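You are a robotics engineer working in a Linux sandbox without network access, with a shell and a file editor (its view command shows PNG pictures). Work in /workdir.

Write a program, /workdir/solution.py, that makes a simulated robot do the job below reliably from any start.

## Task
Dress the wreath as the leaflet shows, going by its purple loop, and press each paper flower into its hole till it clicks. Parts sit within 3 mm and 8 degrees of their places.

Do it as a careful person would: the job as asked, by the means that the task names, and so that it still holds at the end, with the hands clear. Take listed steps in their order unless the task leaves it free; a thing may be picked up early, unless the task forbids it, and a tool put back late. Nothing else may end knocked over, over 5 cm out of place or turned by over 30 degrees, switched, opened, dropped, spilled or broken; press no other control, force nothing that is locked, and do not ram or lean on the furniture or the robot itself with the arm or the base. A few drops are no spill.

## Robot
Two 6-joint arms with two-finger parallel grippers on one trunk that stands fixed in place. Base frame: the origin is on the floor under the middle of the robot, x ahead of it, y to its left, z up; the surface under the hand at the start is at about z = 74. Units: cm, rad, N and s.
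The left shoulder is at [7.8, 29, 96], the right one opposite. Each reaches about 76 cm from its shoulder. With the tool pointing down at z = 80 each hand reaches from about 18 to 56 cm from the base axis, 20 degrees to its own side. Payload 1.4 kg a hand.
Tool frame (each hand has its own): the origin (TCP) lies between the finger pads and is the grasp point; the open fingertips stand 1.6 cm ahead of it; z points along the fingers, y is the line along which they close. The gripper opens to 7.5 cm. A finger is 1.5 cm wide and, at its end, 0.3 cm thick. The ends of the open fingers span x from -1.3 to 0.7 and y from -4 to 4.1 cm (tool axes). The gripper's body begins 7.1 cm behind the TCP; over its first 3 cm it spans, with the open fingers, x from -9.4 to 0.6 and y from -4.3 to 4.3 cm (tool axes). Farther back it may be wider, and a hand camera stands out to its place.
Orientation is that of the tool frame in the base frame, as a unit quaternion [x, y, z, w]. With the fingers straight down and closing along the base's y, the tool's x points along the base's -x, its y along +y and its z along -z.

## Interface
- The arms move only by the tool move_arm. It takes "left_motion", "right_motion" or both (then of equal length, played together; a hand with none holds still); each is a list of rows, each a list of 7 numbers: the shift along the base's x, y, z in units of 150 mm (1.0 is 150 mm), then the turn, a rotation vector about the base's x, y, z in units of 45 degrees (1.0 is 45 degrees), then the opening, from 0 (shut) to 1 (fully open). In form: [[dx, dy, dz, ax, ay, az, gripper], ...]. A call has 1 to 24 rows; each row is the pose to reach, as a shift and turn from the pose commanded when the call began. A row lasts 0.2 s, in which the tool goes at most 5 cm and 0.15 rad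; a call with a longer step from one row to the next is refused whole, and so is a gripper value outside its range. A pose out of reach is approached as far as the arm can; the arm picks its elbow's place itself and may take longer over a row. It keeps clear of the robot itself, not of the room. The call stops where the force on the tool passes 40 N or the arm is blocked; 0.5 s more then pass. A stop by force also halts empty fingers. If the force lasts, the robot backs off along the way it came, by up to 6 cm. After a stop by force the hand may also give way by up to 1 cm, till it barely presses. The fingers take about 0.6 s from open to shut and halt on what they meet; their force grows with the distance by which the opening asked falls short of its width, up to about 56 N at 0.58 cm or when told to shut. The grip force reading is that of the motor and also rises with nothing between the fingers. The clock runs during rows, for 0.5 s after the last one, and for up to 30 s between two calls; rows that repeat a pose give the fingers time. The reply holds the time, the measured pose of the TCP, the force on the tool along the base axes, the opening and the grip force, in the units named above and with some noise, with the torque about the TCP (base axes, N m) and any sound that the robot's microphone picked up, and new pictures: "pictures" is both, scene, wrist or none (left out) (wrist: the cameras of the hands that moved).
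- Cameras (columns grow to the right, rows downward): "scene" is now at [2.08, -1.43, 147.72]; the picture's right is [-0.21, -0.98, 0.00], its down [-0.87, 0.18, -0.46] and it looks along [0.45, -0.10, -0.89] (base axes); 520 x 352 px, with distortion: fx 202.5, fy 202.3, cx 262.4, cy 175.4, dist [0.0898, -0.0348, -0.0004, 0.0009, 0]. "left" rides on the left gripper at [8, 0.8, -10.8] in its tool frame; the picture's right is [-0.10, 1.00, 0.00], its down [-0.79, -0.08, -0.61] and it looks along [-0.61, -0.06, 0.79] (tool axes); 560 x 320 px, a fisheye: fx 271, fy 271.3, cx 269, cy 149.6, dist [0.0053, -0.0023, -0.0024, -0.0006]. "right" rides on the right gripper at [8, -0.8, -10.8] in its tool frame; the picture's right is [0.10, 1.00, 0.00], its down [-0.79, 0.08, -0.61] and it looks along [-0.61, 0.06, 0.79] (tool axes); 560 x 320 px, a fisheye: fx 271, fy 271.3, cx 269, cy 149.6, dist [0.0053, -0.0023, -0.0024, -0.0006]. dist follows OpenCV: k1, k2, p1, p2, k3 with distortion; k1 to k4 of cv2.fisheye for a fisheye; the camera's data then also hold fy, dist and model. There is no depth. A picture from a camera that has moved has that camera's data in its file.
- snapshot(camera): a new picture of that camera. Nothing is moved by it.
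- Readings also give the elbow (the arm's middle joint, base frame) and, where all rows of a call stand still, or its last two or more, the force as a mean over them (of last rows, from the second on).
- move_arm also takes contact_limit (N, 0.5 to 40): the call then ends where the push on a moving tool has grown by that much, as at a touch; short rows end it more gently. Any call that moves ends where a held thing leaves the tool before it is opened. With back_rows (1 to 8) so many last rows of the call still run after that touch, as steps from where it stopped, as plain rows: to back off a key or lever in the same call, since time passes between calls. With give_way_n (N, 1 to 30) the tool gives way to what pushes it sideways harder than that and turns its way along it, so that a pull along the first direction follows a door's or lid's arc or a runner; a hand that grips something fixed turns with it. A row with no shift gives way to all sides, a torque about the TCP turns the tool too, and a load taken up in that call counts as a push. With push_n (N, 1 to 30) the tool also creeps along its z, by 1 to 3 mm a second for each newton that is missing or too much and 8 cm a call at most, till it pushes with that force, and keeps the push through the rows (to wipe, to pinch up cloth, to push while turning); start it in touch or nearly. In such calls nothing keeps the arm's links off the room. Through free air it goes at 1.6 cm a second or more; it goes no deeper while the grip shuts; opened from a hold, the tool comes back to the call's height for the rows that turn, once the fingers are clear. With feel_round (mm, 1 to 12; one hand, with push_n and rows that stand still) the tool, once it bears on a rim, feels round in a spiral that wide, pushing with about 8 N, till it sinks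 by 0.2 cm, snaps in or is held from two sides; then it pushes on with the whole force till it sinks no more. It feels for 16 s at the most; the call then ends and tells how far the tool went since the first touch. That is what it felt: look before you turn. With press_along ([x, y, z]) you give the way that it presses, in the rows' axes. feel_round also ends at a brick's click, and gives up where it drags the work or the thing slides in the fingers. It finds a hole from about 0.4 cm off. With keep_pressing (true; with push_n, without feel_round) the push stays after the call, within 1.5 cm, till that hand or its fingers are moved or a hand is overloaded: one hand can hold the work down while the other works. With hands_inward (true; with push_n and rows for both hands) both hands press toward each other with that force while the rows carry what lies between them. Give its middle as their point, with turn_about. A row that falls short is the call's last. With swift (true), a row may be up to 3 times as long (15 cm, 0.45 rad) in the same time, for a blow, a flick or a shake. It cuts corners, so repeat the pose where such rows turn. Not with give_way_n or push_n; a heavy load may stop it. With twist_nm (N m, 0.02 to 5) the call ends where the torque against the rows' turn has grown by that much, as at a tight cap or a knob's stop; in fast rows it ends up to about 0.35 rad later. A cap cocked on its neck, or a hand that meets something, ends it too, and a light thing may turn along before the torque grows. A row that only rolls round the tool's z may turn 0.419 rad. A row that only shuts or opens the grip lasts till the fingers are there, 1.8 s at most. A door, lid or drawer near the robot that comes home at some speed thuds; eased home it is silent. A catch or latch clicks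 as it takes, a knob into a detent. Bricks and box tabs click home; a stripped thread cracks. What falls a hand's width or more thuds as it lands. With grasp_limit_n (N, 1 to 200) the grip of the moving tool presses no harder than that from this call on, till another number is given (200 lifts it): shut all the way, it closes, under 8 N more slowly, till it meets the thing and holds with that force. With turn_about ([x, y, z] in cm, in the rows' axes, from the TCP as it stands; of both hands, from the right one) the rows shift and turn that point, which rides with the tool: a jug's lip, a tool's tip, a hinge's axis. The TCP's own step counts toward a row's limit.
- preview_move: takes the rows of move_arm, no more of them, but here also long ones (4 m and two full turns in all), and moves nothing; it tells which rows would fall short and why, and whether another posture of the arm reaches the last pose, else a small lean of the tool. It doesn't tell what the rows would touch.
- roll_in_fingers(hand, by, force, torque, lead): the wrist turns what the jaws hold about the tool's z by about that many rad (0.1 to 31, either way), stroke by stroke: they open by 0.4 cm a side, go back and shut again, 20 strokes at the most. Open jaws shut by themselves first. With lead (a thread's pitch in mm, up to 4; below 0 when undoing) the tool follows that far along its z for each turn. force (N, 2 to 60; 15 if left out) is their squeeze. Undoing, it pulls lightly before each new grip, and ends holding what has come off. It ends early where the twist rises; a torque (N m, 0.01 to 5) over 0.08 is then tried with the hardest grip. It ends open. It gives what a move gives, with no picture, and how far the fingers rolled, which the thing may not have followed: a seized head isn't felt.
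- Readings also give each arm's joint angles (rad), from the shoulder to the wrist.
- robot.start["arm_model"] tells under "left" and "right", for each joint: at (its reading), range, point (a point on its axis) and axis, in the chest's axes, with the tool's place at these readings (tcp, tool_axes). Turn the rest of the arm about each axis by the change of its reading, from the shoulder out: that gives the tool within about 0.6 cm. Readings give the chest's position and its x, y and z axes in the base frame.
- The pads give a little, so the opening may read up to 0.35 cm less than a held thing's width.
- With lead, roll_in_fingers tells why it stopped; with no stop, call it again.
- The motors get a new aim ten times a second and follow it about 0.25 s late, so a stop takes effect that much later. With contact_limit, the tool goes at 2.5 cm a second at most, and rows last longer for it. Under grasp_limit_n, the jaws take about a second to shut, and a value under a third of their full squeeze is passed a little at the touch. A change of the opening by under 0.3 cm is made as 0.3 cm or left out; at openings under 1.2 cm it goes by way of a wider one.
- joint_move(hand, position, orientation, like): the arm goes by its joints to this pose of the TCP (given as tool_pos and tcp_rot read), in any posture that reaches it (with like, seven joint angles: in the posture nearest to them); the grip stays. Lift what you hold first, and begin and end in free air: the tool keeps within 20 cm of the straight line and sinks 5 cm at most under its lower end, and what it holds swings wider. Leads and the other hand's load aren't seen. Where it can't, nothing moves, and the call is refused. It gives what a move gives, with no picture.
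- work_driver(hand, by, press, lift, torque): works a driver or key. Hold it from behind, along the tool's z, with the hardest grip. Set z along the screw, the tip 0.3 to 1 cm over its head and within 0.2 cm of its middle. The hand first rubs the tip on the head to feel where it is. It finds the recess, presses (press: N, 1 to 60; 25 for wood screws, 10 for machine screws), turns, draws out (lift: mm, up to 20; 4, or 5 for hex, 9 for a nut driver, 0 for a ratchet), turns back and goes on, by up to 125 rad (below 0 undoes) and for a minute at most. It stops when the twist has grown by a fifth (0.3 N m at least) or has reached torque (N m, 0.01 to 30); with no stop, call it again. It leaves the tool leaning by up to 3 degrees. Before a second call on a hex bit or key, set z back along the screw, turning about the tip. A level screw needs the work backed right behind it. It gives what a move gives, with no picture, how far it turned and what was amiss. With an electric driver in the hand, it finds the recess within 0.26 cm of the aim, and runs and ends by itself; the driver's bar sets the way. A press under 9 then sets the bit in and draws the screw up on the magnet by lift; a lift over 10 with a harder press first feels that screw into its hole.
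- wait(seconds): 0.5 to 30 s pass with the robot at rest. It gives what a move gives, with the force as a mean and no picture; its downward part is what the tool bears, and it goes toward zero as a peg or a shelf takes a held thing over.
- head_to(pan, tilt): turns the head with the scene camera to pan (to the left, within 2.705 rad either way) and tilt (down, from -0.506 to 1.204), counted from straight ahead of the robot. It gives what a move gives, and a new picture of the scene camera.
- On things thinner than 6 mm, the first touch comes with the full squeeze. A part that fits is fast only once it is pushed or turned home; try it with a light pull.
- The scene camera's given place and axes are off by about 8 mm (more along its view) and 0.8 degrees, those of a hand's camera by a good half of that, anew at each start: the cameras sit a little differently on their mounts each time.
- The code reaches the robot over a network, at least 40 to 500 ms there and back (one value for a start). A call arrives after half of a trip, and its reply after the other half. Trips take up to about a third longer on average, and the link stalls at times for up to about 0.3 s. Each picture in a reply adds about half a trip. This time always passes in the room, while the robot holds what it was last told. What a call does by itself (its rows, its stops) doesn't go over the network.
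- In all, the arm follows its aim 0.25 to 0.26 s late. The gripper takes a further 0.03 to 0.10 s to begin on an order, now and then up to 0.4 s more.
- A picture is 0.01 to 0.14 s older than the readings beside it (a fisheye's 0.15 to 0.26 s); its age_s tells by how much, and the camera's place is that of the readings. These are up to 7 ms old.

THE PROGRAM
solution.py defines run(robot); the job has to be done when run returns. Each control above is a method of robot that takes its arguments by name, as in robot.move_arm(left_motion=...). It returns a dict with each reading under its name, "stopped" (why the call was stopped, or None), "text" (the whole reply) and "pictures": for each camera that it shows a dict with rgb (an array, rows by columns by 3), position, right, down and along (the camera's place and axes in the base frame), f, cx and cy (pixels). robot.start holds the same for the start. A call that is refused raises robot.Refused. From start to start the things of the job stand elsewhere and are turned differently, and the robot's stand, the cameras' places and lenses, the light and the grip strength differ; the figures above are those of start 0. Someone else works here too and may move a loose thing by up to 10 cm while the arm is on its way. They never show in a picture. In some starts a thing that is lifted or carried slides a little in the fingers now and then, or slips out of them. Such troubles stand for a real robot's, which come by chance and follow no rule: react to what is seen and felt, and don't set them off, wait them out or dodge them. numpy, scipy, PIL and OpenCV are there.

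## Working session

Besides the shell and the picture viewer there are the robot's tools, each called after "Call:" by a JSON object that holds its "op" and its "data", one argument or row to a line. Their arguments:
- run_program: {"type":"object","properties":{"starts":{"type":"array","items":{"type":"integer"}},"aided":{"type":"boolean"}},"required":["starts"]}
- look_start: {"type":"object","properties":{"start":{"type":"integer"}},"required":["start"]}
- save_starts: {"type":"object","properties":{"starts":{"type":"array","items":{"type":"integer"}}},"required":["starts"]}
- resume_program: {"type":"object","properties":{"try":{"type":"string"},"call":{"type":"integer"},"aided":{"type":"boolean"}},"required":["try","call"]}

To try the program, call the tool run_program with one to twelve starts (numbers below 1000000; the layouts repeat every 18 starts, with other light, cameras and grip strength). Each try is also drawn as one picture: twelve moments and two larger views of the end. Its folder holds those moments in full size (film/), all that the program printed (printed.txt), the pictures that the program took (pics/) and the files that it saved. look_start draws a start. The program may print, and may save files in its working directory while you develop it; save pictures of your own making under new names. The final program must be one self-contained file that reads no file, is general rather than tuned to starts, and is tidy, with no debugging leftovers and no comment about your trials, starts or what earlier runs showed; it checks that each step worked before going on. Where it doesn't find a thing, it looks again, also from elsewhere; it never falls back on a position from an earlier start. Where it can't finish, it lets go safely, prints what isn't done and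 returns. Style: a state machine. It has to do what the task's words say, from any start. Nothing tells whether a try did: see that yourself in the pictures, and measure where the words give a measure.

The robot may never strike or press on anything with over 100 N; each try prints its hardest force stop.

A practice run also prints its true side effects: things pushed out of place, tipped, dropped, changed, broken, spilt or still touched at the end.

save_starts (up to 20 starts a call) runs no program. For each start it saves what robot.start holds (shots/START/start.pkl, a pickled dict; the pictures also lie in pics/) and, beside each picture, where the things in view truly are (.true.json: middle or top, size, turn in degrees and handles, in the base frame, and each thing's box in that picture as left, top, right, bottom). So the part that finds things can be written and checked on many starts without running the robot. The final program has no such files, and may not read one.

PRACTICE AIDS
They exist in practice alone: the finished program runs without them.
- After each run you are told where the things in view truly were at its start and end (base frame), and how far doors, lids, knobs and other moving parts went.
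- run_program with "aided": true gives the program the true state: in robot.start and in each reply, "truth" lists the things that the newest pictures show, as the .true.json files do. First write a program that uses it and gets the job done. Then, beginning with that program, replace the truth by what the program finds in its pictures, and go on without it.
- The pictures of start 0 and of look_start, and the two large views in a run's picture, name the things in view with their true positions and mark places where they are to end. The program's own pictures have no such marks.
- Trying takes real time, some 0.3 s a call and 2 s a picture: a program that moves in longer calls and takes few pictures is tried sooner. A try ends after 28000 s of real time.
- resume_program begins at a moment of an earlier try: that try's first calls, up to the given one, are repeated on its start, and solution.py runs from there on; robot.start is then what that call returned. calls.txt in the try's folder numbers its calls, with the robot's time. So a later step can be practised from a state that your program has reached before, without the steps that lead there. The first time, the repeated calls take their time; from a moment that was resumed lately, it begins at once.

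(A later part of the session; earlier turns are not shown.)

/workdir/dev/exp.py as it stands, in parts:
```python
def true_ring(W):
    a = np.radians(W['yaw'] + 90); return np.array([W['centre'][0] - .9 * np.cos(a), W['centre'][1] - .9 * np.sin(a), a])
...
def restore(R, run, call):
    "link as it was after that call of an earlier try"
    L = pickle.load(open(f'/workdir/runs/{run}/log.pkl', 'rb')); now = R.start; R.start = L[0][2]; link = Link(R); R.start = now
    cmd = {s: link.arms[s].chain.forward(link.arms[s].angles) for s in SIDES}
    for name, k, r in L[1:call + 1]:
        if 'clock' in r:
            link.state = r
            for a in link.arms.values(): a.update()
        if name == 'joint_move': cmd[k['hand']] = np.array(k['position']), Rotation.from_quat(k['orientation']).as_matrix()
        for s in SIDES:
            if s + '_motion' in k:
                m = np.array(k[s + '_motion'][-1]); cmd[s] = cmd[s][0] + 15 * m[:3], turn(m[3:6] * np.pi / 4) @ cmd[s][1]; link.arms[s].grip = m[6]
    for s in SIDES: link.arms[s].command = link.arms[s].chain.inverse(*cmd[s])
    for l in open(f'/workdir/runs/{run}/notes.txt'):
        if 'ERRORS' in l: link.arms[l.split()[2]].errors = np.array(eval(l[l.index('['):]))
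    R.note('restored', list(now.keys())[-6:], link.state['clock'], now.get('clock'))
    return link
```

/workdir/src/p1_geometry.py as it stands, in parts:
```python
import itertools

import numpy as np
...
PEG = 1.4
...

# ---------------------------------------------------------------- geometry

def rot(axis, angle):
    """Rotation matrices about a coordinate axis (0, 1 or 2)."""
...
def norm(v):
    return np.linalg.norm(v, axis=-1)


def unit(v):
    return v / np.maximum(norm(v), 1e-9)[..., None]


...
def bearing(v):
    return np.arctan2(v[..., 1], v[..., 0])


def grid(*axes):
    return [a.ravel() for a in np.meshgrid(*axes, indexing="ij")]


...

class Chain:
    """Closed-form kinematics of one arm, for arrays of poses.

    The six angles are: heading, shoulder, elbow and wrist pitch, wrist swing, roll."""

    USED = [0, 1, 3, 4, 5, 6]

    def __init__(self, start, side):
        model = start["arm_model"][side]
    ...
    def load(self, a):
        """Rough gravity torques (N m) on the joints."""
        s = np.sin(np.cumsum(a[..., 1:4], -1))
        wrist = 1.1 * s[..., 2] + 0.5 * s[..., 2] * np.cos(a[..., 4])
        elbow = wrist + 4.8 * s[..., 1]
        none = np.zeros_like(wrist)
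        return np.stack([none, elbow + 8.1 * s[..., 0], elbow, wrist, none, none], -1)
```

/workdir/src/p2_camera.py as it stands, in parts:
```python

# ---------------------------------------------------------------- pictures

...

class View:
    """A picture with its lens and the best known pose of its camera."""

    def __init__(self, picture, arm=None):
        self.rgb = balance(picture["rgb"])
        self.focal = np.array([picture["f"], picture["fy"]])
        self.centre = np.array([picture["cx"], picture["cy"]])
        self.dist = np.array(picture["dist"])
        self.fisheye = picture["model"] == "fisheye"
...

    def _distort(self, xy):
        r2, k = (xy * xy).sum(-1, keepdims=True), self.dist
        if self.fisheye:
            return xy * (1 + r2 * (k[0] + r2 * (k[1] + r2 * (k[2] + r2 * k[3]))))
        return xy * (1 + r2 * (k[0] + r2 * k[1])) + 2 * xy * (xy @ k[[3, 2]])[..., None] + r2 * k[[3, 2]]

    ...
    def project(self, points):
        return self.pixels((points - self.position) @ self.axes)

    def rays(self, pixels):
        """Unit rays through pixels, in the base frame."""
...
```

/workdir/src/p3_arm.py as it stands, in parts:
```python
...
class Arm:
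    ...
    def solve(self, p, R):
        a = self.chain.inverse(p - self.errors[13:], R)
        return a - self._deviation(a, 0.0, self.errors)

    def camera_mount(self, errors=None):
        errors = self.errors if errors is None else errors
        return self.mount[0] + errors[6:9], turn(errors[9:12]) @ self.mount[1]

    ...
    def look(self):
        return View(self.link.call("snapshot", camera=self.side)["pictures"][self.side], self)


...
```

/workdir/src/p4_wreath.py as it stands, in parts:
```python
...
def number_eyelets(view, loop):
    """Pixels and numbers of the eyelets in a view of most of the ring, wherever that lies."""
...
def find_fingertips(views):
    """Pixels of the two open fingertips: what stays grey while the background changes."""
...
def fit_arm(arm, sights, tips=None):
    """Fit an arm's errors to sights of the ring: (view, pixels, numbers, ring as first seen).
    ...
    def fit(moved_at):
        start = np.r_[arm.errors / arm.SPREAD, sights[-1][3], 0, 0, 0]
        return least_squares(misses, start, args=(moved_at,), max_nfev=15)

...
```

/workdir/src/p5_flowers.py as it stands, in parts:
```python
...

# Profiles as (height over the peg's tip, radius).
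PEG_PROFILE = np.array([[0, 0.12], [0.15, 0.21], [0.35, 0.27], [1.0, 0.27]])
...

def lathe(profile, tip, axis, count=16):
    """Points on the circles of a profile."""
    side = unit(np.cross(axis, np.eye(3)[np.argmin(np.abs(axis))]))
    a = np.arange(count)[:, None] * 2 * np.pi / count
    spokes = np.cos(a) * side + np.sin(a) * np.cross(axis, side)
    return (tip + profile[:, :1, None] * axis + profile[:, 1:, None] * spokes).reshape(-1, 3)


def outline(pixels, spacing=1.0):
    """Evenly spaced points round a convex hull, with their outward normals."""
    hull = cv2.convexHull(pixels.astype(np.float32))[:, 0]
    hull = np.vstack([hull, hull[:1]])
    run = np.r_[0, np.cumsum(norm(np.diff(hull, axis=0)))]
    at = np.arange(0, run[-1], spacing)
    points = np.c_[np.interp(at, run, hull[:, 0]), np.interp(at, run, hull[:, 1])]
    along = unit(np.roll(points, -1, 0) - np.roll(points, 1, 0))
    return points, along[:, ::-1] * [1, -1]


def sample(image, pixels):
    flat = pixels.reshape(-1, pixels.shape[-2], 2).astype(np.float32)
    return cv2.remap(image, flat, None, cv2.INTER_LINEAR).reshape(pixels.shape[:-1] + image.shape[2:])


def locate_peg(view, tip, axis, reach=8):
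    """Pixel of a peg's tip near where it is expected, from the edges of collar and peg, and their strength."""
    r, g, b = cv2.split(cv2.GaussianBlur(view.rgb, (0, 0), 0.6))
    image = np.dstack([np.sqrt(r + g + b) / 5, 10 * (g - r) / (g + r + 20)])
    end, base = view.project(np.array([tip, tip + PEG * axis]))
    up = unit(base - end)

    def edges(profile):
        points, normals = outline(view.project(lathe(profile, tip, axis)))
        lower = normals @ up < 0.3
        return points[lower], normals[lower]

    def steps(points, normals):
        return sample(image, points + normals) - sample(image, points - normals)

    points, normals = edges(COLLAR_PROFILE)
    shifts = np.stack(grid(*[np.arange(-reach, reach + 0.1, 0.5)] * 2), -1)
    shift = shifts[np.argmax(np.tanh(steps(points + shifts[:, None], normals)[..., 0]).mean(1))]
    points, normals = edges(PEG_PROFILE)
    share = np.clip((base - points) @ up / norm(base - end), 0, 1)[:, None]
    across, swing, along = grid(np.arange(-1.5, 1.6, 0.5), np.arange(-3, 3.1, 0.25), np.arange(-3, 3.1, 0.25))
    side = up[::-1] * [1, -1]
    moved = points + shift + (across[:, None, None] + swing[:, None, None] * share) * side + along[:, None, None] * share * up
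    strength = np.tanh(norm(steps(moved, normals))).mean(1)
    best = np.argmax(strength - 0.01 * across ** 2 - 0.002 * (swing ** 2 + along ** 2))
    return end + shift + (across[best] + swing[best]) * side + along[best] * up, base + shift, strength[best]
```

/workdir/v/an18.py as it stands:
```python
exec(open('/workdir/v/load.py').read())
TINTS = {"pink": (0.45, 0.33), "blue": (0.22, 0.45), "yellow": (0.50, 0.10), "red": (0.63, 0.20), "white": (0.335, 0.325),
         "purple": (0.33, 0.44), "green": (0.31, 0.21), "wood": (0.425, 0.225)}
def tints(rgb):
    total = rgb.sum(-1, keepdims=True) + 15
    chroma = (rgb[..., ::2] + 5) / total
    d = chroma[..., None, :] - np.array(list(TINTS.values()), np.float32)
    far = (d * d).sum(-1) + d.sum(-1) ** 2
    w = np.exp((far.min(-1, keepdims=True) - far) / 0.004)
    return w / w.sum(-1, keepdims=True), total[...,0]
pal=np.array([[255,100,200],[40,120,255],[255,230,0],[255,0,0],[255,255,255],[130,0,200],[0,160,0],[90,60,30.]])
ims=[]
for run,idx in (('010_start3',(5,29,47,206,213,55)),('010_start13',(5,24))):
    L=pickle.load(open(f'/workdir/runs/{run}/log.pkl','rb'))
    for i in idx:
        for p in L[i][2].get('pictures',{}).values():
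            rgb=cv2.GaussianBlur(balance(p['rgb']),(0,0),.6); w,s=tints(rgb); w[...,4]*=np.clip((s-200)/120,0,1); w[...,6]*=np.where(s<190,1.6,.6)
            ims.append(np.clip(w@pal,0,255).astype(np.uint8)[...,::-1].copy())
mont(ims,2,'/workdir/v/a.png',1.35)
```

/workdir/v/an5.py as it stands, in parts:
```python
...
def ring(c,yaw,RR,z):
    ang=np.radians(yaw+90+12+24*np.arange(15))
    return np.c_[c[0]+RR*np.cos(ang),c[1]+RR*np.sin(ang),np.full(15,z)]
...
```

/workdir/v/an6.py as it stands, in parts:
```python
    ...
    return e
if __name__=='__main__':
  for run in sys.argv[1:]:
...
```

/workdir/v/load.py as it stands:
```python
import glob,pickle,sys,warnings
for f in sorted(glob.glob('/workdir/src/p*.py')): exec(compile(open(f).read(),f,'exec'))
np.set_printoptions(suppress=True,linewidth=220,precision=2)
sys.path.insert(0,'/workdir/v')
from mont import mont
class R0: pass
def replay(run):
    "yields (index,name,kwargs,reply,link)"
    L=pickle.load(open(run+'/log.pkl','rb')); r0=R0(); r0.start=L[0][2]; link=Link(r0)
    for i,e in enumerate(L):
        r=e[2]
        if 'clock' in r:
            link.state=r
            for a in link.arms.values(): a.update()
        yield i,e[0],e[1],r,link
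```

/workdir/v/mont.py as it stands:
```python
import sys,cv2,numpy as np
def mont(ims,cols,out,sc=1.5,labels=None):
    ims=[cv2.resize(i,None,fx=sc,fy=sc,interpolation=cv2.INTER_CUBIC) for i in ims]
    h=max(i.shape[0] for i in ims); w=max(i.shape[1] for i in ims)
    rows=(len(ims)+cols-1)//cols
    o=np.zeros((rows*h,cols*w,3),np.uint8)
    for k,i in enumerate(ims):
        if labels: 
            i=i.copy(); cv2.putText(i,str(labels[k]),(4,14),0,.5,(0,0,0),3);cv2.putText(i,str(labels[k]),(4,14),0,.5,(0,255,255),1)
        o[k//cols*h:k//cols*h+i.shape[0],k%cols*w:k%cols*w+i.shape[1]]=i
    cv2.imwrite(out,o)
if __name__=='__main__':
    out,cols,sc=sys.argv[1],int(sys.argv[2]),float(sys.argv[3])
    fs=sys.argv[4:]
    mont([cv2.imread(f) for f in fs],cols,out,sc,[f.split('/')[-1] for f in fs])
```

View /workdir/v/a.png

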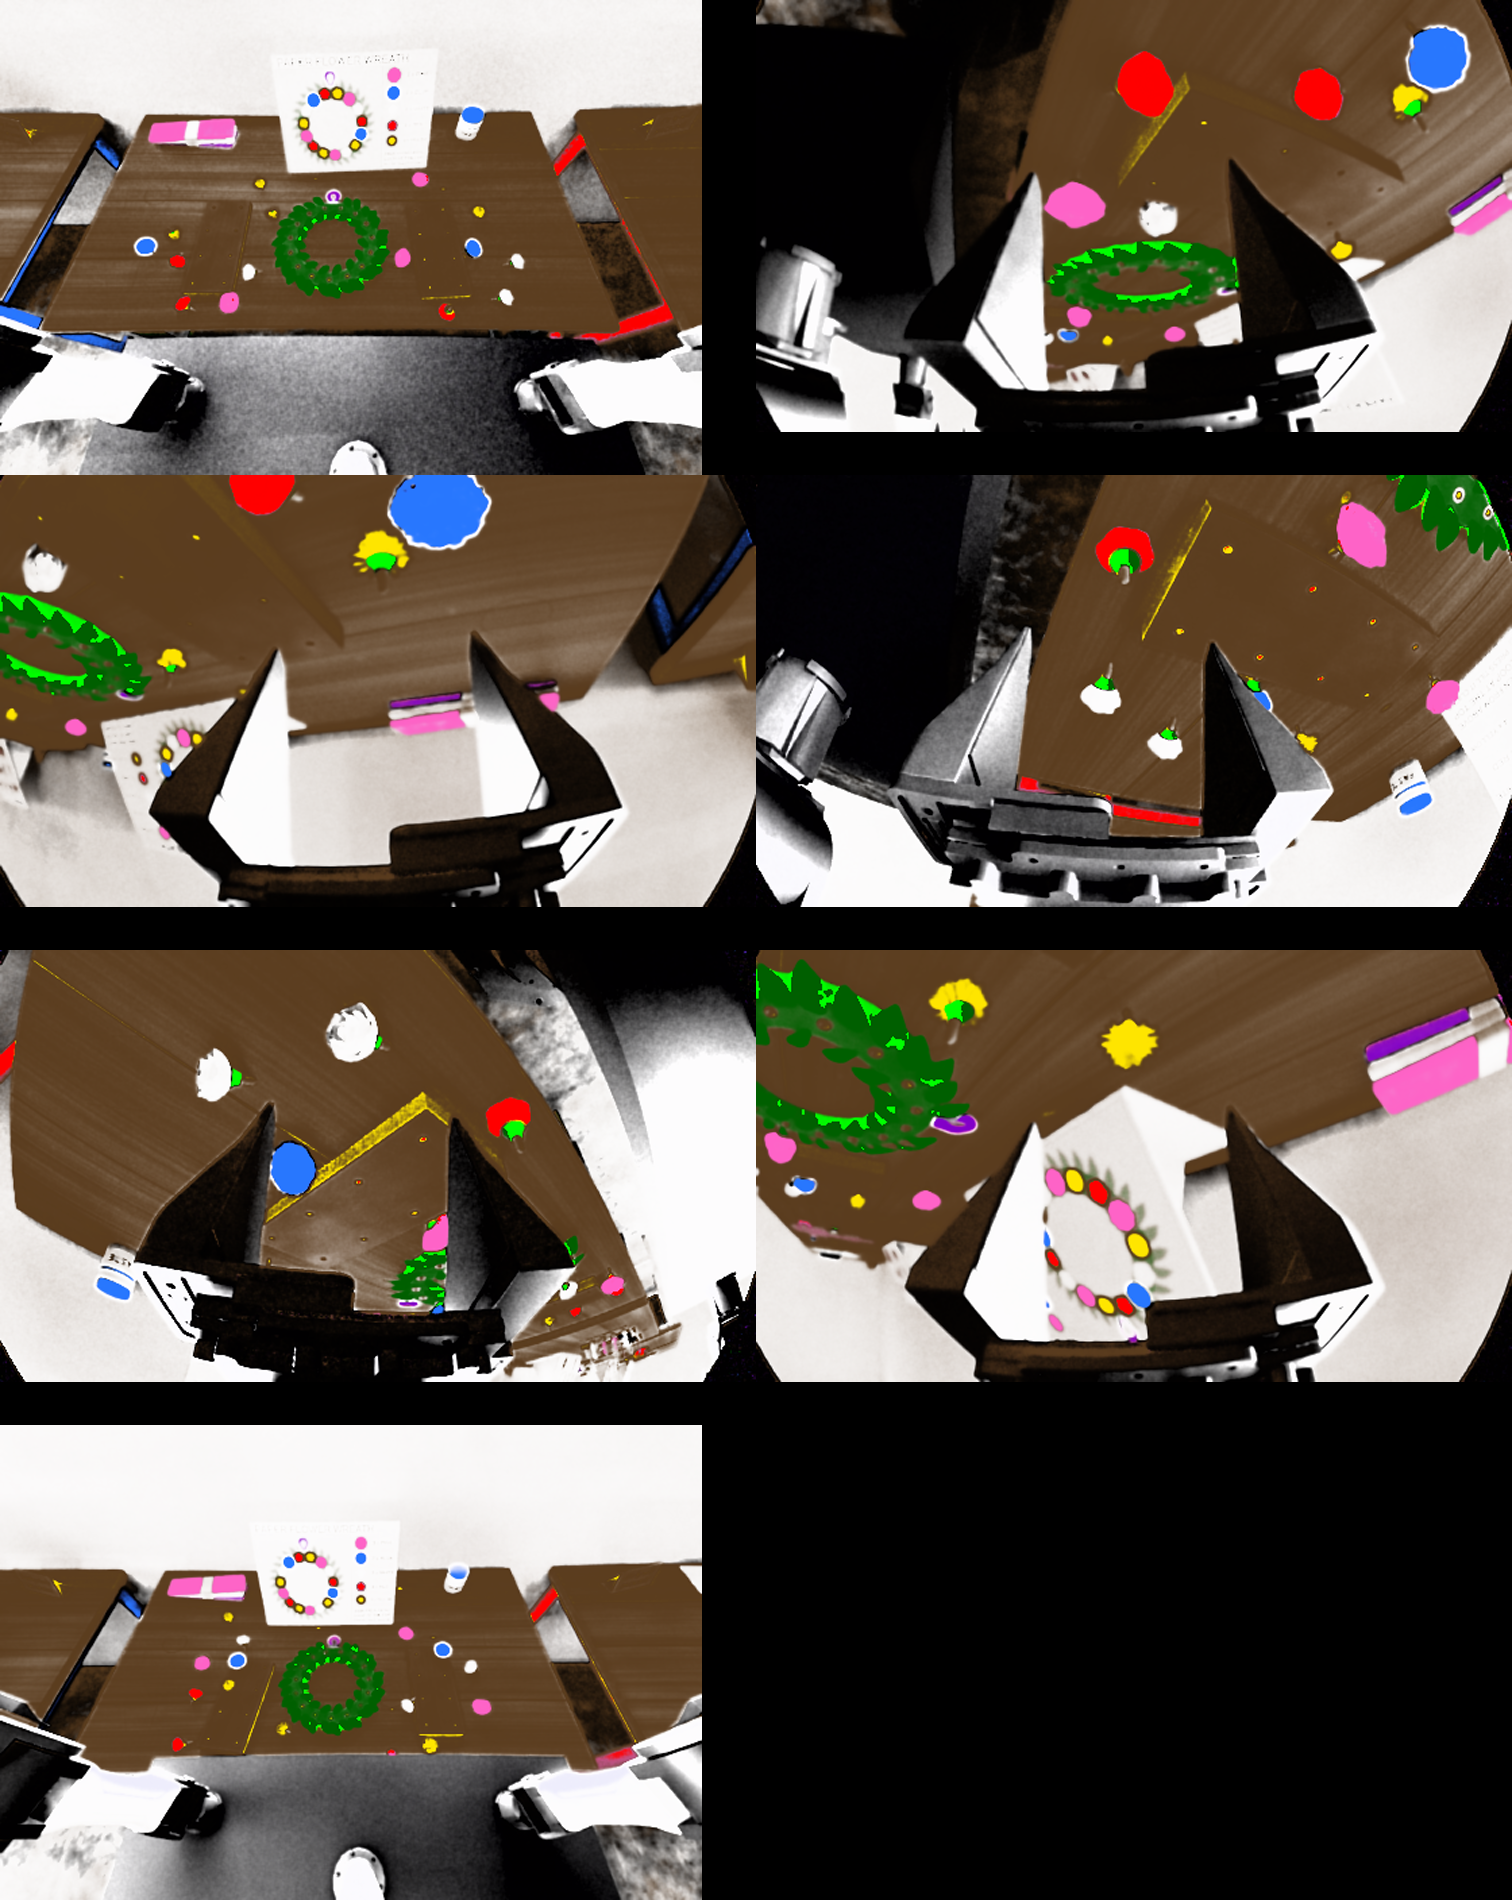

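```bash
cd /workdir; python3 - <<'E'
s=open('src/p2_camera.py').read()
s=s.replace('''class View:''','''def tints(rgb):
    """How much each pixel belongs to each named colour."""
    rgb = cv2.GaussianBlur(rgb, (0, 0), 0.6)
    total = rgb.sum(-1) + 15
    off = ((rgb[..., ::2] + 5) / total[..., None])[..., None, :] - np.array(list(TINTS.values()), np.float32)
    far = (off * off).sum(-1) + off.sum(-1) ** 2
    share = np.exp((far.min(-1, keepdims=True) - far) / 0.004)
    shares = dict(zip(TINTS, np.moveaxis(share / share.sum(-1, keepdims=True), -1, 0)))
    shares["white"] = shares["white"] * np.clip((total - 130) / 120, 0, 1)
    shares["calyx"] = shares["green"] * np.clip((290 - total) / 80, 0, 1)
    return shares


def sample(image, pixels):
    flat = pixels.reshape(-1, pixels.shape[-2], 2).astype(np.float32)
    return cv2.remap(image, flat, None, cv2.INTER_LINEAR).reshape(pixels.shape[:-1] + image.shape[2:])


class View:''')
s=s.replace('''    def _distort''','''    @functools.cached_property
    def tints(self):
        return tints(self.rgb)

    @functools.cached_property
    def clear(self):
        """1 where the picture shows the room, 0 where the camera's own hand may be."""
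        mask = np.ones(self.rgb.shape[:2], np.float32)
        if self.arm:
            place, axes = self.arm.camera_mount()
            for part in hand_parts(self.opening):
                hull = cv2.convexHull(self.pixels((part - place) @ axes).astype(np.int32))
                cv2.fillConvexPoly(mask, hull, 0)
        return cv2.erode(mask, np.ones((7, 7)))

    def _distort''')
open('src/p2_camera.py','w').write(s)
s=open('src/p1_geometry.py').read()
s=s.replace("import itertools\n","import functools\nimport itertools\nfrom collections import namedtuple\n")
i=s.index("WOOD ="); j=s.index("# ---------------------------------------------------------------- geometry")
s=s[:i]+'''
# A kind of flower: the height of its bloom's middle over the peg's tip, the bloom's visible radius and half
# thickness, the height and size of its widest ring, and the tilts at which it lies on its peg and on its side.
Kind = namedtuple("Kind", "middle radius half waist width lying sideways")
ROSE = Kind(3.65, 1.8, 1.15, 3.6, 3.8, np.radians(63), np.radians(101))
KINDS = {"red": ROSE, "white": ROSE,
         "pink": Kind(3.8, 2.35, 1.3, 3.5, 4.7, np.radians(56), np.radians(108)),
         "blue": Kind(3.8, 2.25, 1.4, 3.6, 4.5, np.radians(56), np.radians(108)),
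         "yellow": Kind(3.3, 1.7, 1.1, 3.15, 3.8, np.radians(59), np.radians(114))}

# Colours as their shares of red and blue, once the table's wood has been brought to WOOD.
WOOD = np.array([153.0, 125.0, 86.0])
TINTS = {"pink": (0.45, 0.33), "blue": (0.22, 0.45), "yellow": (0.50, 0.08), "red": (0.63, 0.20),
         "white": (0.335, 0.325), "purple": (0.33, 0.44), "green": (0.31, 0.21),
         "wood": (0.425, 0.235), "shade": (0.49, 0.18)}

FINGERTIPS = np.array([[0.3, -3.9, 1.65], [0.3, 3.9, 1.65]])  # in the tool frame, fully open


'''+s[j:]
s=s.replace('''class Chain:''','''def hand_parts(opening):
    """Corners of the two fingers and of the palm, in the tool frame."""
    finger = np.array([[0.8, 0, 1.7], [0.8, 0.3, 1.7], [-0.5, 0, 1.7], [-0.5, 0.3, 1.7], [0.8, 1.7, -4], [0.8, 1.9, -7],
                       [0.8, 0, -7], [-7, 0, -5.5], [-7, 1.7, -5.5]]) + [0, opening / 2, 0]
    return [finger, finger * [1, -1, 1], np.stack(grid([-9.4, 0.8], [-5.5, 0, 5.5], [-11, -6.1]), -1)]


class Chain:''')
open('src/p1_geometry.py','w').write(s)
s=open('src/p5_flowers.py').read()
i=s.index("def sample("); j=s.index("def locate_peg")
s=s[:i]+s[j:]
s=s.replace('''def lathe(''','''CALYX = [(2.35, 1.0, 0.6), (1.75, 0.65, 0.45)]  # spheroids: height of the middle, radius, half thickness


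def direction(tilt, azimuth):
    return np.stack([np.sin(tilt) * np.cos(azimuth), np.sin(tilt) * np.sin(azimuth), np.cos(tilt)], -1)


def spheroid(rays, centre, axis, radius, half):
    """How much rays from the origin are covered by spheroids, and how far off these are met."""
    k = (radius / half) ** 2 - 1
    slope, rise = axis @ rays.T, (centre * axis).sum(-1)[..., None]
    a, b = 1 + k * slope ** 2, centre @ rays.T + k * rise * slope
    miss = np.maximum((centre * centre).sum(-1)[..., None] + k * rise ** 2 - b * b / a, 0)
    return 0.5 + 0.5 * np.tanh((radius - np.sqrt(miss)) / 0.2), (b - np.sqrt(np.maximum(radius ** 2 - miss, 0) * a)) / a


class Glimpse:
    """The part of a view that shows one flower."""

    def __init__(self, view, colour, guess):
        self.kind, self.eye = KINDS[colour], view.position
        scale = view.focal[0] / norm(guess - self.eye)
        offsets = np.stack(grid(*[np.linspace(-3.4, 3.4, 35)] * 2), -1)
        pixel = view.project(guess)
        for reach in (3.2, 2.8, 2.6, 2.6):
            bloom = sample(view.tints[colour] * view.clear, pixel + scale * offsets) ** 3 * (norm(offsets) < reach)
            pixel = pixel + scale * bloom @ offsets / (bloom.sum() + 0.1)
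        pixels = pixel + scale * offsets
        self.ray, self.rays = view.rays(pixel), view.rays(pixels)
        self.clear = sample(view.clear, pixels)
        self.seen = np.array([sample(view.tints[name], pixels) for name in (colour, "calyx")]) * self.clear
        self.good = bloom.sum() > 40 and self.clear[norm(offsets) < 2].mean() > 0.8

    def misfit(self, centre, axis):
        """Drawn less seen, for flowers with these bloom centres and axes."""
        kind, centre = self.kind, centre - self.eye
        bloom, depth = spheroid(self.rays, centre, axis, kind.radius, kind.half)
        calyx = 0
        for height, radius, half in CALYX:
            cover, nearer = spheroid(self.rays, centre + (height - kind.middle) * axis, axis, radius, half)
            calyx = np.maximum(calyx, cover * (1 - bloom * (0.5 + 0.5 * np.tanh((nearer - depth) / 0.2))))
        return np.stack([bloom * (1 - calyx), calyx], -2) * self.clear - self.seen


def fit_flower(glimpses, guess):
    """Bloom centre and axis that explain the glimpses best, and the share of what is drawn that is also seen."""
    across = [np.eye(3) - np.outer(g.ray, g.ray) for g in glimpses]
    centre = np.linalg.solve(sum(across) + 0.003 * np.eye(3), sum(A @ g.eye for A, g in zip(across, glimpses)) + 0.003 * guess)
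    shifts = np.array([A @ (g.eye - centre) for A, g in zip(across, glimpses)])  # each view may be a little off
    count = np.arange(200)
    axes = direction(np.arccos(1 - count / 99.5), 2.4 * count)
    costs = sum((g.misfit(centre + shift, axes) ** 2).sum((1, 2)) for g, shift in zip(glimpses, shifts))

    def misses(x):
        axis, shifts = unit(x[3:6]), x[6:].reshape(-1, 3)
        drawn = [g.misfit(x[:3] + shift, axis).ravel() for g, shift in zip(glimpses, shifts)]
        return np.concatenate(drawn + [x[6:] / 0.25, (x[:3] - guess) / 6, [10 * (norm(x[3:6]) - 1)]])

    first = axes[costs.argmin()]
    second = axes[np.argmin(costs + 1e6 * (axes @ first > 0.8))]
    x = min((least_squares(misses, np.r_[centre, axis, shifts.ravel()], max_nfev=15, ftol=1e-4) for axis in (first, second)),
            key=lambda fit: fit.cost).x
    centre, axis, shifts = x[:3], unit(x[3:6]), x[6:].reshape(-1, 3)
    drawn = np.array([g.misfit(centre + shift, axis) + g.seen for g, shift in zip(glimpses, shifts)])
    return centre, axis, shifts, (drawn * [g.seen for g in glimpses]).sum() / (drawn ** 2).sum()


def lathe(''')
open('src/p5_flowers.py','w').write(s)
E
cat > v/an19.py <<'E'
exec(open('/workdir/v/load.py').read())
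import re,time
exec(open('/workdir/dev/exp.py').read())
DATA=[]
for run in ('010_start3','010_start13'):
    N=open(f'/workdir/runs/{run}/notes.txt').read().split('\n')
    V={int(l.split(':')[0]):l for l in N if 'VIEW' in l}; C={int(l.split(':')[0]):l.split()[2] for l in N if 'calib' in l}
    recent=[]; F={}
    for i,name,k,r,link in replay('/workdir/runs/'+run):
        if name=='snapshot': recent.append(View(r['pictures'][k['camera']],link.arms[k['camera']])); T=r['truth']
        if i in C:
            arm=link.arms[C[i]]; ring=true_ring([t for t in T if 'leafy' in t['name']][0]); vs=recent[-7:]
            got,q=fit_arm(arm,[(v,*m) for v in vs for m in [number_eyelets(v,ring[2])] if m],find_fingertips(vs)); print(run,C[i],q,got-ring,arm.errors[13:])
            arm.errors[13:15]+=ring[:2]-got[:2]
        if i in V:
            fp=np.array(re.search(r'\[(.*)\]',V[i]).group(1).split(),float); t=min(T,key=lambda t:norm(np.array(t['centre'])-fp))
            F.setdefault(tuple(fp),[t,[]])[1].append(recent[-1])
    for fp,(t,vs) in F.items():
        n=t['name'][:4]; col={'peon':'pink','hydr':'blue','chry':'yellow'}.get(n) or max(('red','white'),key=lambda c:Glimpse(vs[0],c,np.array(fp)).seen[0].reshape(35,35)[10:25,10:25].sum())
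        DATA.append((run,t,col,vs))
def test(verbose=True):
    ims=[];lab=[]
    for run,t,col,vs in DATA:
        g0=np.array(t['centre'])+[.7,-.5,0]; g0[2]=76.5; t0=time.time(); G=[Glimpse(v,col,g0) for v in vs]; good=[bool(g.good) for g in G]
        c,u,sh,q=fit_flower(G,g0); mid=c+(t['size'][2]/2-KINDS[col].middle)*u
        print(run[-2:],f'{col:6}',t['tilt'],'->',round(np.degrees(np.arccos(u[2]))),'az',round(np.degrees(bearing(u))),'err',mid-t['centre'],'q %.2f'%q,'sh',norm(sh),'' if all(good) else good,'%.1fs'%(time.time()-t0))
        for g,s in zip(G,sh):
            d=g.misfit(c+s,u)+g.seen; ims.append((np.dstack([d[0],np.maximum(g.seen[1],.5*d[1]),g.seen[0]]).reshape(35,35,3)*255).clip(0,255).astype(np.uint8)); lab.append(f"{col[0]}{t['tilt']}")
    mont(ims,10,'/workdir/v/a.png',4,lab)
if __name__=='__main__': test()
E
python3 v/an19.py
```

```text
010_start3 left 0.8103788609525947 [-0.21 -0.35 -0.  ] [ 0.32 -0.63 -0.07]
010_start3 right 0.7678330748709667 [-0.   -0.01 -0.01] [-0.3   0.81 -0.26]
010_start13 left 0.9478113063406133 [-0.3  -0.49 -0.02] [ 0.66 -0.03 -0.47]
010_start13 right 0.7045229896947174 [ 0.11  0.28 -0.02] [ 0.37  1.24 -0.48]
t3 pink   0 -> 4 az -139 err [ 0.4   0.15 -0.43] q 1.00 sh [0.11 0.11]  0.3s
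t3 red    63 -> 46 az 73 err [ 0.45  0.25 -0.8 ] q 0.98 sh [0.18 0.18]  0.3s
t3 white  63 -> 44 az 127 err [ 0.64  0.47 -0.57] q 0.95 sh [0.06 0.07]  0.2s
t3 red    63 -> 62 az -164 err [ 0.24  0.78 -0.53] q 0.98 sh [0.27 0.28]  0.4s
t3 blue   0 -> 5 az -127 err [ 0.13  0.84 -0.57] q 0.99 sh [0.31 0.31]  0.4s
t3 yellow 180 -> 173 az 68 err [ 0.46  0.8  -0.82] q 0.73 sh [0.56 0.57]  0.5s
t3 yellow 180 -> 177 az -123 err [ 0.78  0.2  -0.97] q 0.72 sh [0.58 0.58]  0.4s
t3 yellow 0 -> 4 az 12 err [ 0.39  0.38 -1.41] q 0.79 sh [0.45 0.46]  0.3s
t3 red    180 -> 178 az 153 err [ 0.03 -0.11 -0.59] q 0.92 sh [0.22 0.22]  0.3s
t3 white  63 -> 52 az -87 err [-0.08 -0.31 -0.22] q 0.96 sh [0.12 0.12]  0.3s
t3 white  63 -> 53 az -88 err [-0.23 -0.43 -0.2 ] q 0.96 sh [0.03 0.03]  0.3s
t3 pink   56 -> 50 az 100 err [ 0.41  0.05 -0.37] q 0.97 sh [0.11 0.11]  0.3s
t3 blue   56 -> 47 az -88 err [-0.03 -0.26 -0.4 ] q 1.00 sh [0.19 0.18]  0.4s
t3 yellow 0 -> 2 az 87 err [ 0.09 -0.46 -1.08] q 0.82 sh [0.32 0.32]  0.3s
t3 pink   0 -> 2 az 78 err [ 0.11 -0.26 -0.73] q 0.96 sh [0.3 0.3]  0.3s
13 red    63 -> 35 az 120 err [ 0.4   2.   -1.54] q 1.01 sh [0.05 0.05]  0.3s
13 yellow 114 -> 129 az 61 err [ 0.71  1.52 -2.33] q 0.89 sh [0.   0.01] [False, True] 0.3s
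13 red    63 -> 49 az -32 err [ 0.65  0.71 -0.77] q 0.94 sh [0.26 0.26]  0.2s
13 yellow 0 -> 6 az -173 err [ 0.81  0.43 -1.11] q 0.88 sh [0.3 0.3]  0.3s
13 pink   0 -> 4 az -179 err [ 0.8   0.61 -0.87] q 0.96 sh [0.3 0.3]  0.3s
13 blue   0 -> 8 az -178 err [ 0.64  0.33 -0.56] q 1.01 sh [0.21 0.21]  0.3s
13 white  63 -> 53 az 16 err [ 0.31  0.33 -0.54] q 0.94 sh [0.08 0.08]  0.3s
13 yellow 0 -> 6 az -143 err [ 1.1   0.33 -1.58] q 0.88 sh [0.35 0.35]  0.3s
13 white  63 -> 95 az 13 err [ -0.11 -11.53  15.3 ] q 0.97 sh [0.07 0.06]  0.3s
13 yellow 0 -> 148 az 102 err [ 0.82 -1.07  1.23] q 25.18 sh [0. 0.] [False, False] 0.4s
13 pink   0 -> 10 az 8 err [-0.62 -0.15 -0.47] q 0.95 sh [0.18 0.18]  0.4s
13 white  100 -> 78 az 141 err [ 0.02  0.28 -0.54] q 0.94 sh [0.19 0.2 ]  0.3s
13 white  63 -> 48 az 87 err [-0.28 -0.31 -0.49] q 0.92 sh [0.11 0.12]  0.3s
13 blue   0 -> 6 az -179 err [-0.01 -0.22 -0.7 ] q 1.01 sh [0.27 0.27]  0.4s
13 pink   0 -> 2 az 111 err [ 0.13 -0.24 -0.89] q 0.94 sh [0.33 0.33]  0.4s
```

View /workdir/v/a.png

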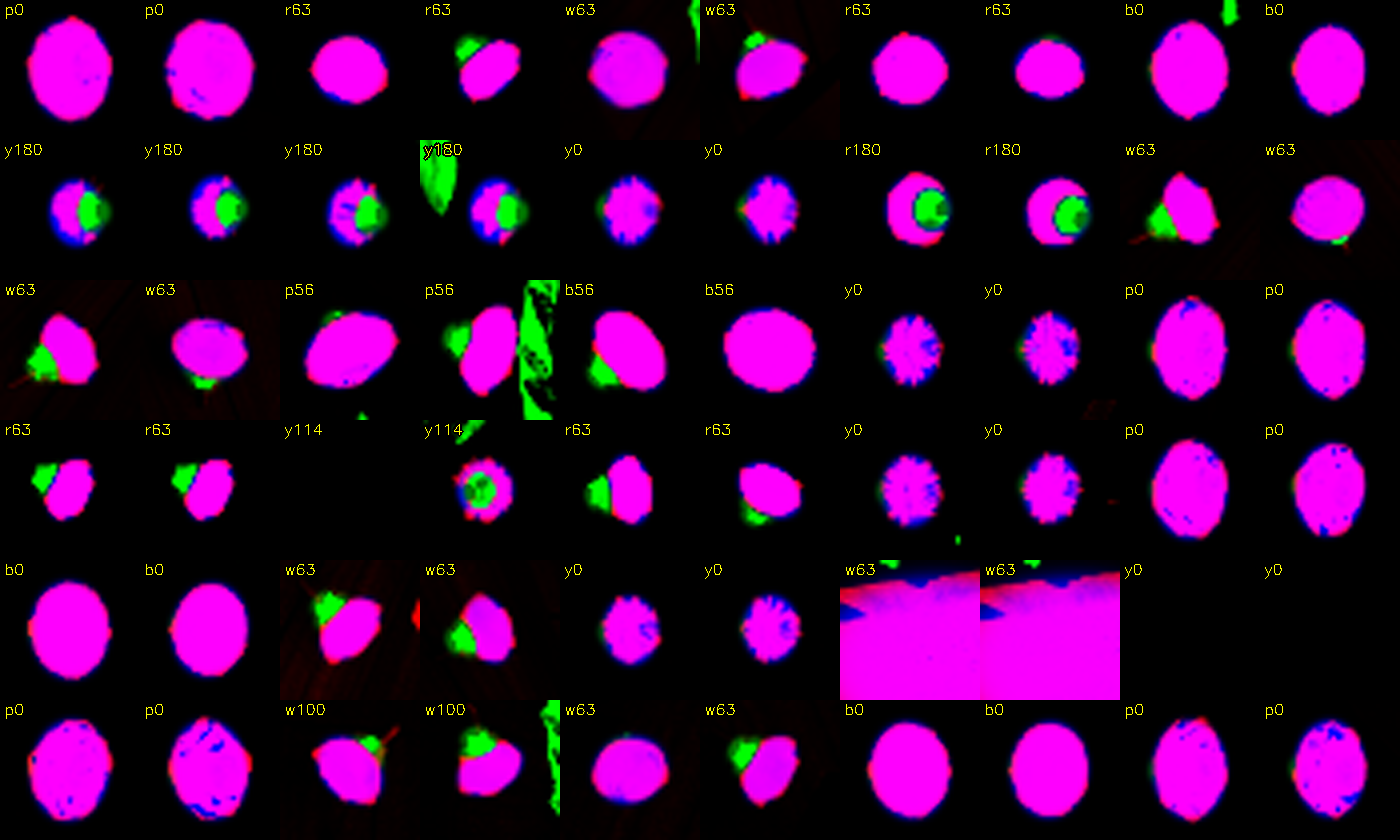

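```bash
cd /workdir; python3 - <<'E'
s=open('src/p1_geometry.py').read()
i=s.index("# A kind of flower"); j=s.index("# Colours as their shares")
s=s[:i]+'''# Profiles are rows of height over the peg's tip and radius.
PEG_PROFILE = np.array([[0, 0.12], [0.15, 0.21], [0.35, 0.27], [1.0, 0.27]])
COLLAR_PROFILE = np.array([[PEG, 0.58], [1.7, 0.6]])
CALYX_PROFILE = np.array([[PEG, 0.52], [2.55, 1.0]])

# A kind of flower: its bloom as seen, the height and width of the bloom's widest ring, its whole height,
# and the tilts at which it lies on its peg and on its side.
Kind = namedtuple("Kind", "bloom waist width height lying sideways")
ROSE = Kind(np.array([[2.55, 1.0], [3.3, 1.6], [4.1, 1.8], [4.6, 1.0]]), 3.6, 3.8, 4.7, 1.1, 1.76)
KINDS = {"red": ROSE, "white": ROSE,
         "pink": Kind(np.array([[2.55, 1.0], [3.2, 2.0], [4.0, 2.3], [4.9, 1.0]]), 3.5, 4.7, 5.0, 0.98, 1.9),
         "blue": Kind(np.array([[2.55, 1.3], [3.3, 2.2], [4.3, 2.0], [5.1, 0.8]]), 3.6, 4.5, 5.2, 0.98, 1.9),
         "yellow": Kind(np.array([[2.55, 1.3], [3.0, 1.7], [3.8, 1.4], [4.3, 0.6]]), 3.15, 3.8, 4.4, 1.03, 1.99)}

'''+s[j:]
open('src/p1_geometry.py','w').write(s)
s=open('src/p5_flowers.py').read()
i=s.index("# Profiles as"); j=s.index("def outline(")
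s=s[:i]+'''def direction(tilt, azimuth):
    return np.stack([np.sin(tilt) * np.cos(azimuth), np.sin(tilt) * np.sin(azimuth), np.cos(tilt)], -1)


def lathe(profile, tip, axis, count=16):
    """Points on the circles of a profile, for one pose or an array of them."""
    side = unit(np.cross(axis, [0.8, 0.6, 0.1]))[..., None, :]
    height, angle = grid(np.arange(len(profile)), np.arange(count) * 2 * np.pi / count)
    spokes = np.cos(angle)[:, None] * side + np.sin(angle)[:, None] * np.cross(axis[..., None, :], side)
    return tip[..., None, :] + profile[height, :1] * axis[..., None, :] + profile[height, 1:] * spokes


class Glimpse:
    """The part of a view that shows one flower."""

    SPOTS = np.stack(grid(*[np.linspace(-3.2, 3.2, 33)] * 2), -1)  # cm, across the line of sight
    NORMALS = rot(2, np.arange(32) * np.pi / 16)[:, :2, 0].T

    def __init__(self, view, colour, guess):
        self.kind, self.eye = KINDS[colour], view.position
        self.range = norm(guess - self.eye)
        tint = view.tints[colour] * view.clear
        for reach in (3.2, 2.8, 2.6, 2.6, 2.6):
            self.ray = unit(guess - self.eye)
            self.across = np.linalg.svd(self.ray[None])[2][1:]
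            pixels = view.project(guess + self.SPOTS @ self.across)
            bloom = sample(tint, pixels) ** 3 * (norm(self.SPOTS) < reach)
            guess = guess + bloom @ self.SPOTS @ self.across / (bloom.sum() + 0.1)
        self.clear = sample(view.clear, pixels)
        self.seen = np.array([sample(view.tints[name], pixels) for name in (colour, "calyx")]) * self.clear
        self.good = 30 < bloom.sum() < 500 and self.clear[norm(self.SPOTS) < 2].mean() > 0.8

    def cover(self, points):
        """The silhouette of the points' convex hull."""
        flat = self.range * ((points - self.eye) @ self.across.T) / ((points - self.eye) @ self.ray)[..., None]
        outside = (self.SPOTS @ self.NORMALS - (flat @ self.NORMALS).max(-2, keepdims=True)).max(-1)
        return 0.5 - 0.5 * np.tanh(outside / 0.2)

    def draw(self, waist, axis):
        """Where bloom and calyx would show, for flowers in these poses."""
        tip = waist - self.kind.waist * axis
        bloom, calyx = (self.cover(lathe(profile, tip, axis)) for profile in (self.kind.bloom, CALYX_PROFILE))
        below = 0.5 + 0.5 * np.tanh(axis @ self.ray / 0.1)[..., None]
        return np.stack([bloom * (1 - calyx * below), calyx * (1 - bloom * (1 - below))], -2) * self.clear


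def fit_flower(glimpses, guess):
    """Middle of the widest ring and axis that explain the glimpses best, and how much of the drawing is seen."""
    across = [g.across.T @ g.across for g in glimpses]
    waist = np.linalg.solve(sum(across) + 0.003 * np.eye(3), sum(A @ g.eye for A, g in zip(across, glimpses)) + 0.003 * guess)
    shifts = np.array([A @ (g.eye - waist) for A, g in zip(across, glimpses)])  # each view may be a little off
    count = np.arange(150)
    axes = direction(np.arccos(1 - count / 74.5), 2.4 * count)
    costs = sum(((g.draw(waist + shift, axes) - g.seen) ** 2).sum((1, 2)) for g, shift in zip(glimpses, shifts))

    def misses(x):
        out = [(x[:3] - guess) / 3, [10 * (norm(x[3:6]) - 1)]]
        for g, shift in zip(glimpses, x[6:].reshape(-1, 3)):
            out += [(g.draw(x[:3] + shift, unit(x[3:6])) - g.seen).ravel(), g.across @ shift / 0.15, [g.ray @ shift]]
        return np.concatenate(out)

    first = axes[costs.argmin()]
    second = axes[np.argmin(costs + 1e6 * (axes @ first > 0.8))]
    fits = [least_squares(misses, np.r_[waist, axis, shifts.ravel()], max_nfev=12, ftol=1e-3) for axis in (first, second)]
    x = min(fits, key=lambda fit: fit.cost).x
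    waist, axis, shifts = x[:3], unit(x[3:6]), x[6:].reshape(-1, 3)
    drawn = np.array([g.draw(waist + shift, axis) for g, shift in zip(glimpses, shifts)])
    return waist, axis, shifts, (drawn * [g.seen for g in glimpses]).sum() / (drawn ** 2).sum()


'''+s[j:]
open('src/p5_flowers.py','w').write(s)
s=open('v/an19.py').read()
s=s.replace("reshape(35,35)[10:25,10:25]","reshape(33,33)[10:23,10:23]").replace("KINDS[col].middle","KINDS[col].waist").replace("d=g.misfit(c+s,u)+g.seen","d=g.draw(c+s,u)").replace("reshape(35,35,3)","reshape(33,33,3)")
s=s.replace("        c,u,sh,q=fit","        if not all(good): continue\n        c,u,sh,q=fit").replace("        print(run[-2:]","        if verbose: print(run[-2:]")
open('v/an19.py','w').write(s)
E
cat > v/an20.py <<'E'
__name__='x'; exec(open('/workdir/v/an19.py').read())
items=[]
for run,t,col,vs in DATA:
    g0=np.array(t['centre']); G=[Glimpse(v,col,g0) for v in vs]
    if not all(g.good for g in G) or norm(vs[0].position-vs[1].position)<3: continue
    c,u,sh,q=fit_flower(G,g0); tl=np.radians(t['tilt']); az=bearing(u)
    items.append([col,t,G,np.r_[az,np.zeros(4)]])
def res(it,x):
    col,t,G,_=it; u=direction(np.radians(t['tilt']),x[0]); c=np.array(t['centre'])+(KINDS[col].waist-t['size'][2]/2)*u
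    return np.concatenate([(g.draw(c+s@g.across,u)-g.seen).ravel() for g,s in zip(G,x[1:].reshape(2,2))]+[x[1:]/.3])
for rnd in range(4):
    for it in items: it[3]=least_squares(lambda x:res(it,x),it[3],max_nfev=10).x
    for cols in (('red','white'),('pink',),('blue',),('yellow',)):
        B=KINDS[cols[0]].bloom; sub=[it for it in items if it[0] in cols]; B0=B.copy(); H=KINDS[cols[0]].height
        def f(y):
            B[:]=y[:8].reshape(4,2); return np.concatenate([res(it,it[3]+np.r_[0,y[8+4*i:12+4*i]]) for i,it in enumerate(sub)]+[(y[:8]-B0.ravel())*2,[(B[3,0]-H+.1)*20]])
        y=least_squares(f,np.r_[B.ravel(),np.zeros(4*len(sub))],max_nfev=4).x; f(y)
        for i,it in enumerate(sub): it[3][1:]+=y[8+4*i:12+4*i]
    def f(y): CALYX_PROFILE[:]=y.reshape(2,2); return np.concatenate([res(it,it[3]) for it in items])
    f(least_squares(f,CALYX_PROFILE.ravel().copy(),max_nfev=6).x)
for c in ('red','pink','blue','yellow'): print(c,KINDS[c].bloom.round(2).tolist())
print(CALYX_PROFILE.round(2).tolist())
test()
E
time python3 v/an20.py
```

```text
010_start3 left 0.8103788609525947 [-0.21 -0.35 -0.  ] [ 0.32 -0.63 -0.07]
010_start3 right 0.7678330748709667 [-0.   -0.01 -0.01] [-0.3   0.81 -0.26]
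010_start13 left 0.9478113063406133 [-0.3  -0.49 -0.02] [ 0.66 -0.03 -0.47]
010_start13 right 0.7045229896947174 [ 0.11  0.28 -0.02] [ 0.37  1.24 -0.48]
red [[2.46, 1.05], [3.46, 1.75], [3.96, 1.75], [4.59, 1.11]]
pink [[2.53, 1.32], [3.03, 2.08], [3.88, 2.28], [4.89, 0.95]]
blue [[2.48, 1.49], [3.46, 2.17], [4.3, 2.04], [5.1, 1.03]]
yellow [[1.82, 0.63], [2.85, 1.5], [3.78, 1.03], [4.3, 0.26]]
[[1.65, 0.3], [2.37, 0.93]]
t3 pink   0 -> 5 az -149 err [0.2  0.33 0.11] q 1.00 sh [0.29 0.15]  0.3s
t3 red    63 -> 62 az 61 err [-0.06  0.28 -0.09] q 1.03 sh [0.46 0.04]  0.4s
t3 white  63 -> 60 az 106 err [ 0.26  0.19 -0.1 ] q 0.97 sh [0.26 0.76]  0.3s
t3 red    63 -> 59 az -167 err [-0.01  0.59 -0.28] q 1.02 sh [0.6  0.74]  0.3s
t3 blue   0 -> 4 az -51 err [-0.26  0.61 -0.12] q 1.02 sh [0.17 0.41]  0.3s
t3 yellow 180 -> 172 az 170 err [-0.16  0.53 -0.22] q 0.96 sh [0.64 0.33]  0.4s
t3 yellow 180 -> 174 az 178 err [ 0.1   0.3  -0.33] q 0.94 sh [0.22 0.54]  0.3s
t3 yellow 0 -> 105 az -166 err [0.63 0.61 0.47] q 0.94 sh [0.39 0.43]  0.4s
t3 red    180 -> 179 az 146 err [-0.2  -0.02 -0.06] q 0.93 sh [0.19 0.53]  0.4s
t3 white  63 -> 65 az -82 err [-0.23 -0.18  0.16] q 1.00 sh [0.08 0.44]  0.4s
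t3 white  63 -> 65 az -77 err [-0.39 -0.35 -0.02] q 1.00 sh [0.42 0.39]  0.3s
t3 pink   56 -> 51 az 100 err [ 0.26  0.15 -0.11] q 1.02 sh [0.25 0.8 ]  0.3s
t3 blue   56 -> 55 az -85 err [-0.27 -0.27 -0.08] q 1.03 sh [0.23 0.23]  0.3s
t3 yellow 0 -> 77 az 141 err [ 0.27 -0.86  0.21] q 0.91 sh [0.47 0.32]  0.3s
t3 pink   0 -> 1 az 91 err [-0.2  -0.35 -0.13] q 0.99 sh [0.09 0.48]  0.3s
13 red    63 -> 65 az 104 err [ 0.23  0.85 -0.47] q 1.02 sh [0.17 0.12]  0.3s
13 red    63 -> 65 az -23 err [ 0.24  0.55 -0.24] q 1.01 sh [0.66 0.42]  0.3s
13 yellow 0 -> 77 az -128 err [0.75 0.95 0.14] q 0.96 sh [0.71 0.2 ]  0.3s
13 pink   0 -> 7 az -158 err [ 0.49  0.53 -0.28] q 0.99 sh [0.09 0.57]  0.3s
13 blue   0 -> 1 az -57 err [ 0.25  0.31 -0.26] q 1.03 sh [0.44 0.22]  0.3s
13 white  63 -> 62 az 13 err [ 0.28  0.32 -0.42] q 1.01 sh [0.67 0.07]  0.3s
13 yellow 0 -> 73 az 139 err [ 0.85 -0.16 -0.09] q 0.97 sh [0.07 0.58]  0.5s
13 white  63 -> 54 az -117 err [ 0.25 -7.82 10.92] q 0.95 sh [0.65 0.72]  0.7s
13 pink   0 -> 8 az 1 err [-0.71 -0.14  0.03] q 0.97 sh [0.23 0.07]  0.6s
13 white  100 -> 93 az 131 err [-0.17 -0.   -0.07] q 1.00 sh [0.25 0.23]  0.4s
13 white  63 -> 59 az 78 err [-0.57 -0.37 -0.16] q 0.97 sh [0.33 0.05]  0.5s
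13 blue   0 -> 3 az -158 err [-0.39 -0.26 -0.29] q 1.02 sh [0.06 0.21]  0.5s
13 pink   0 -> 3 az 105 err [-0.24 -0.39 -0.23] q 0.97 sh [0.04 0.4 ]  0.4s
real	1m2.037s
user	1m27.048s
sys	0m2.819s
```

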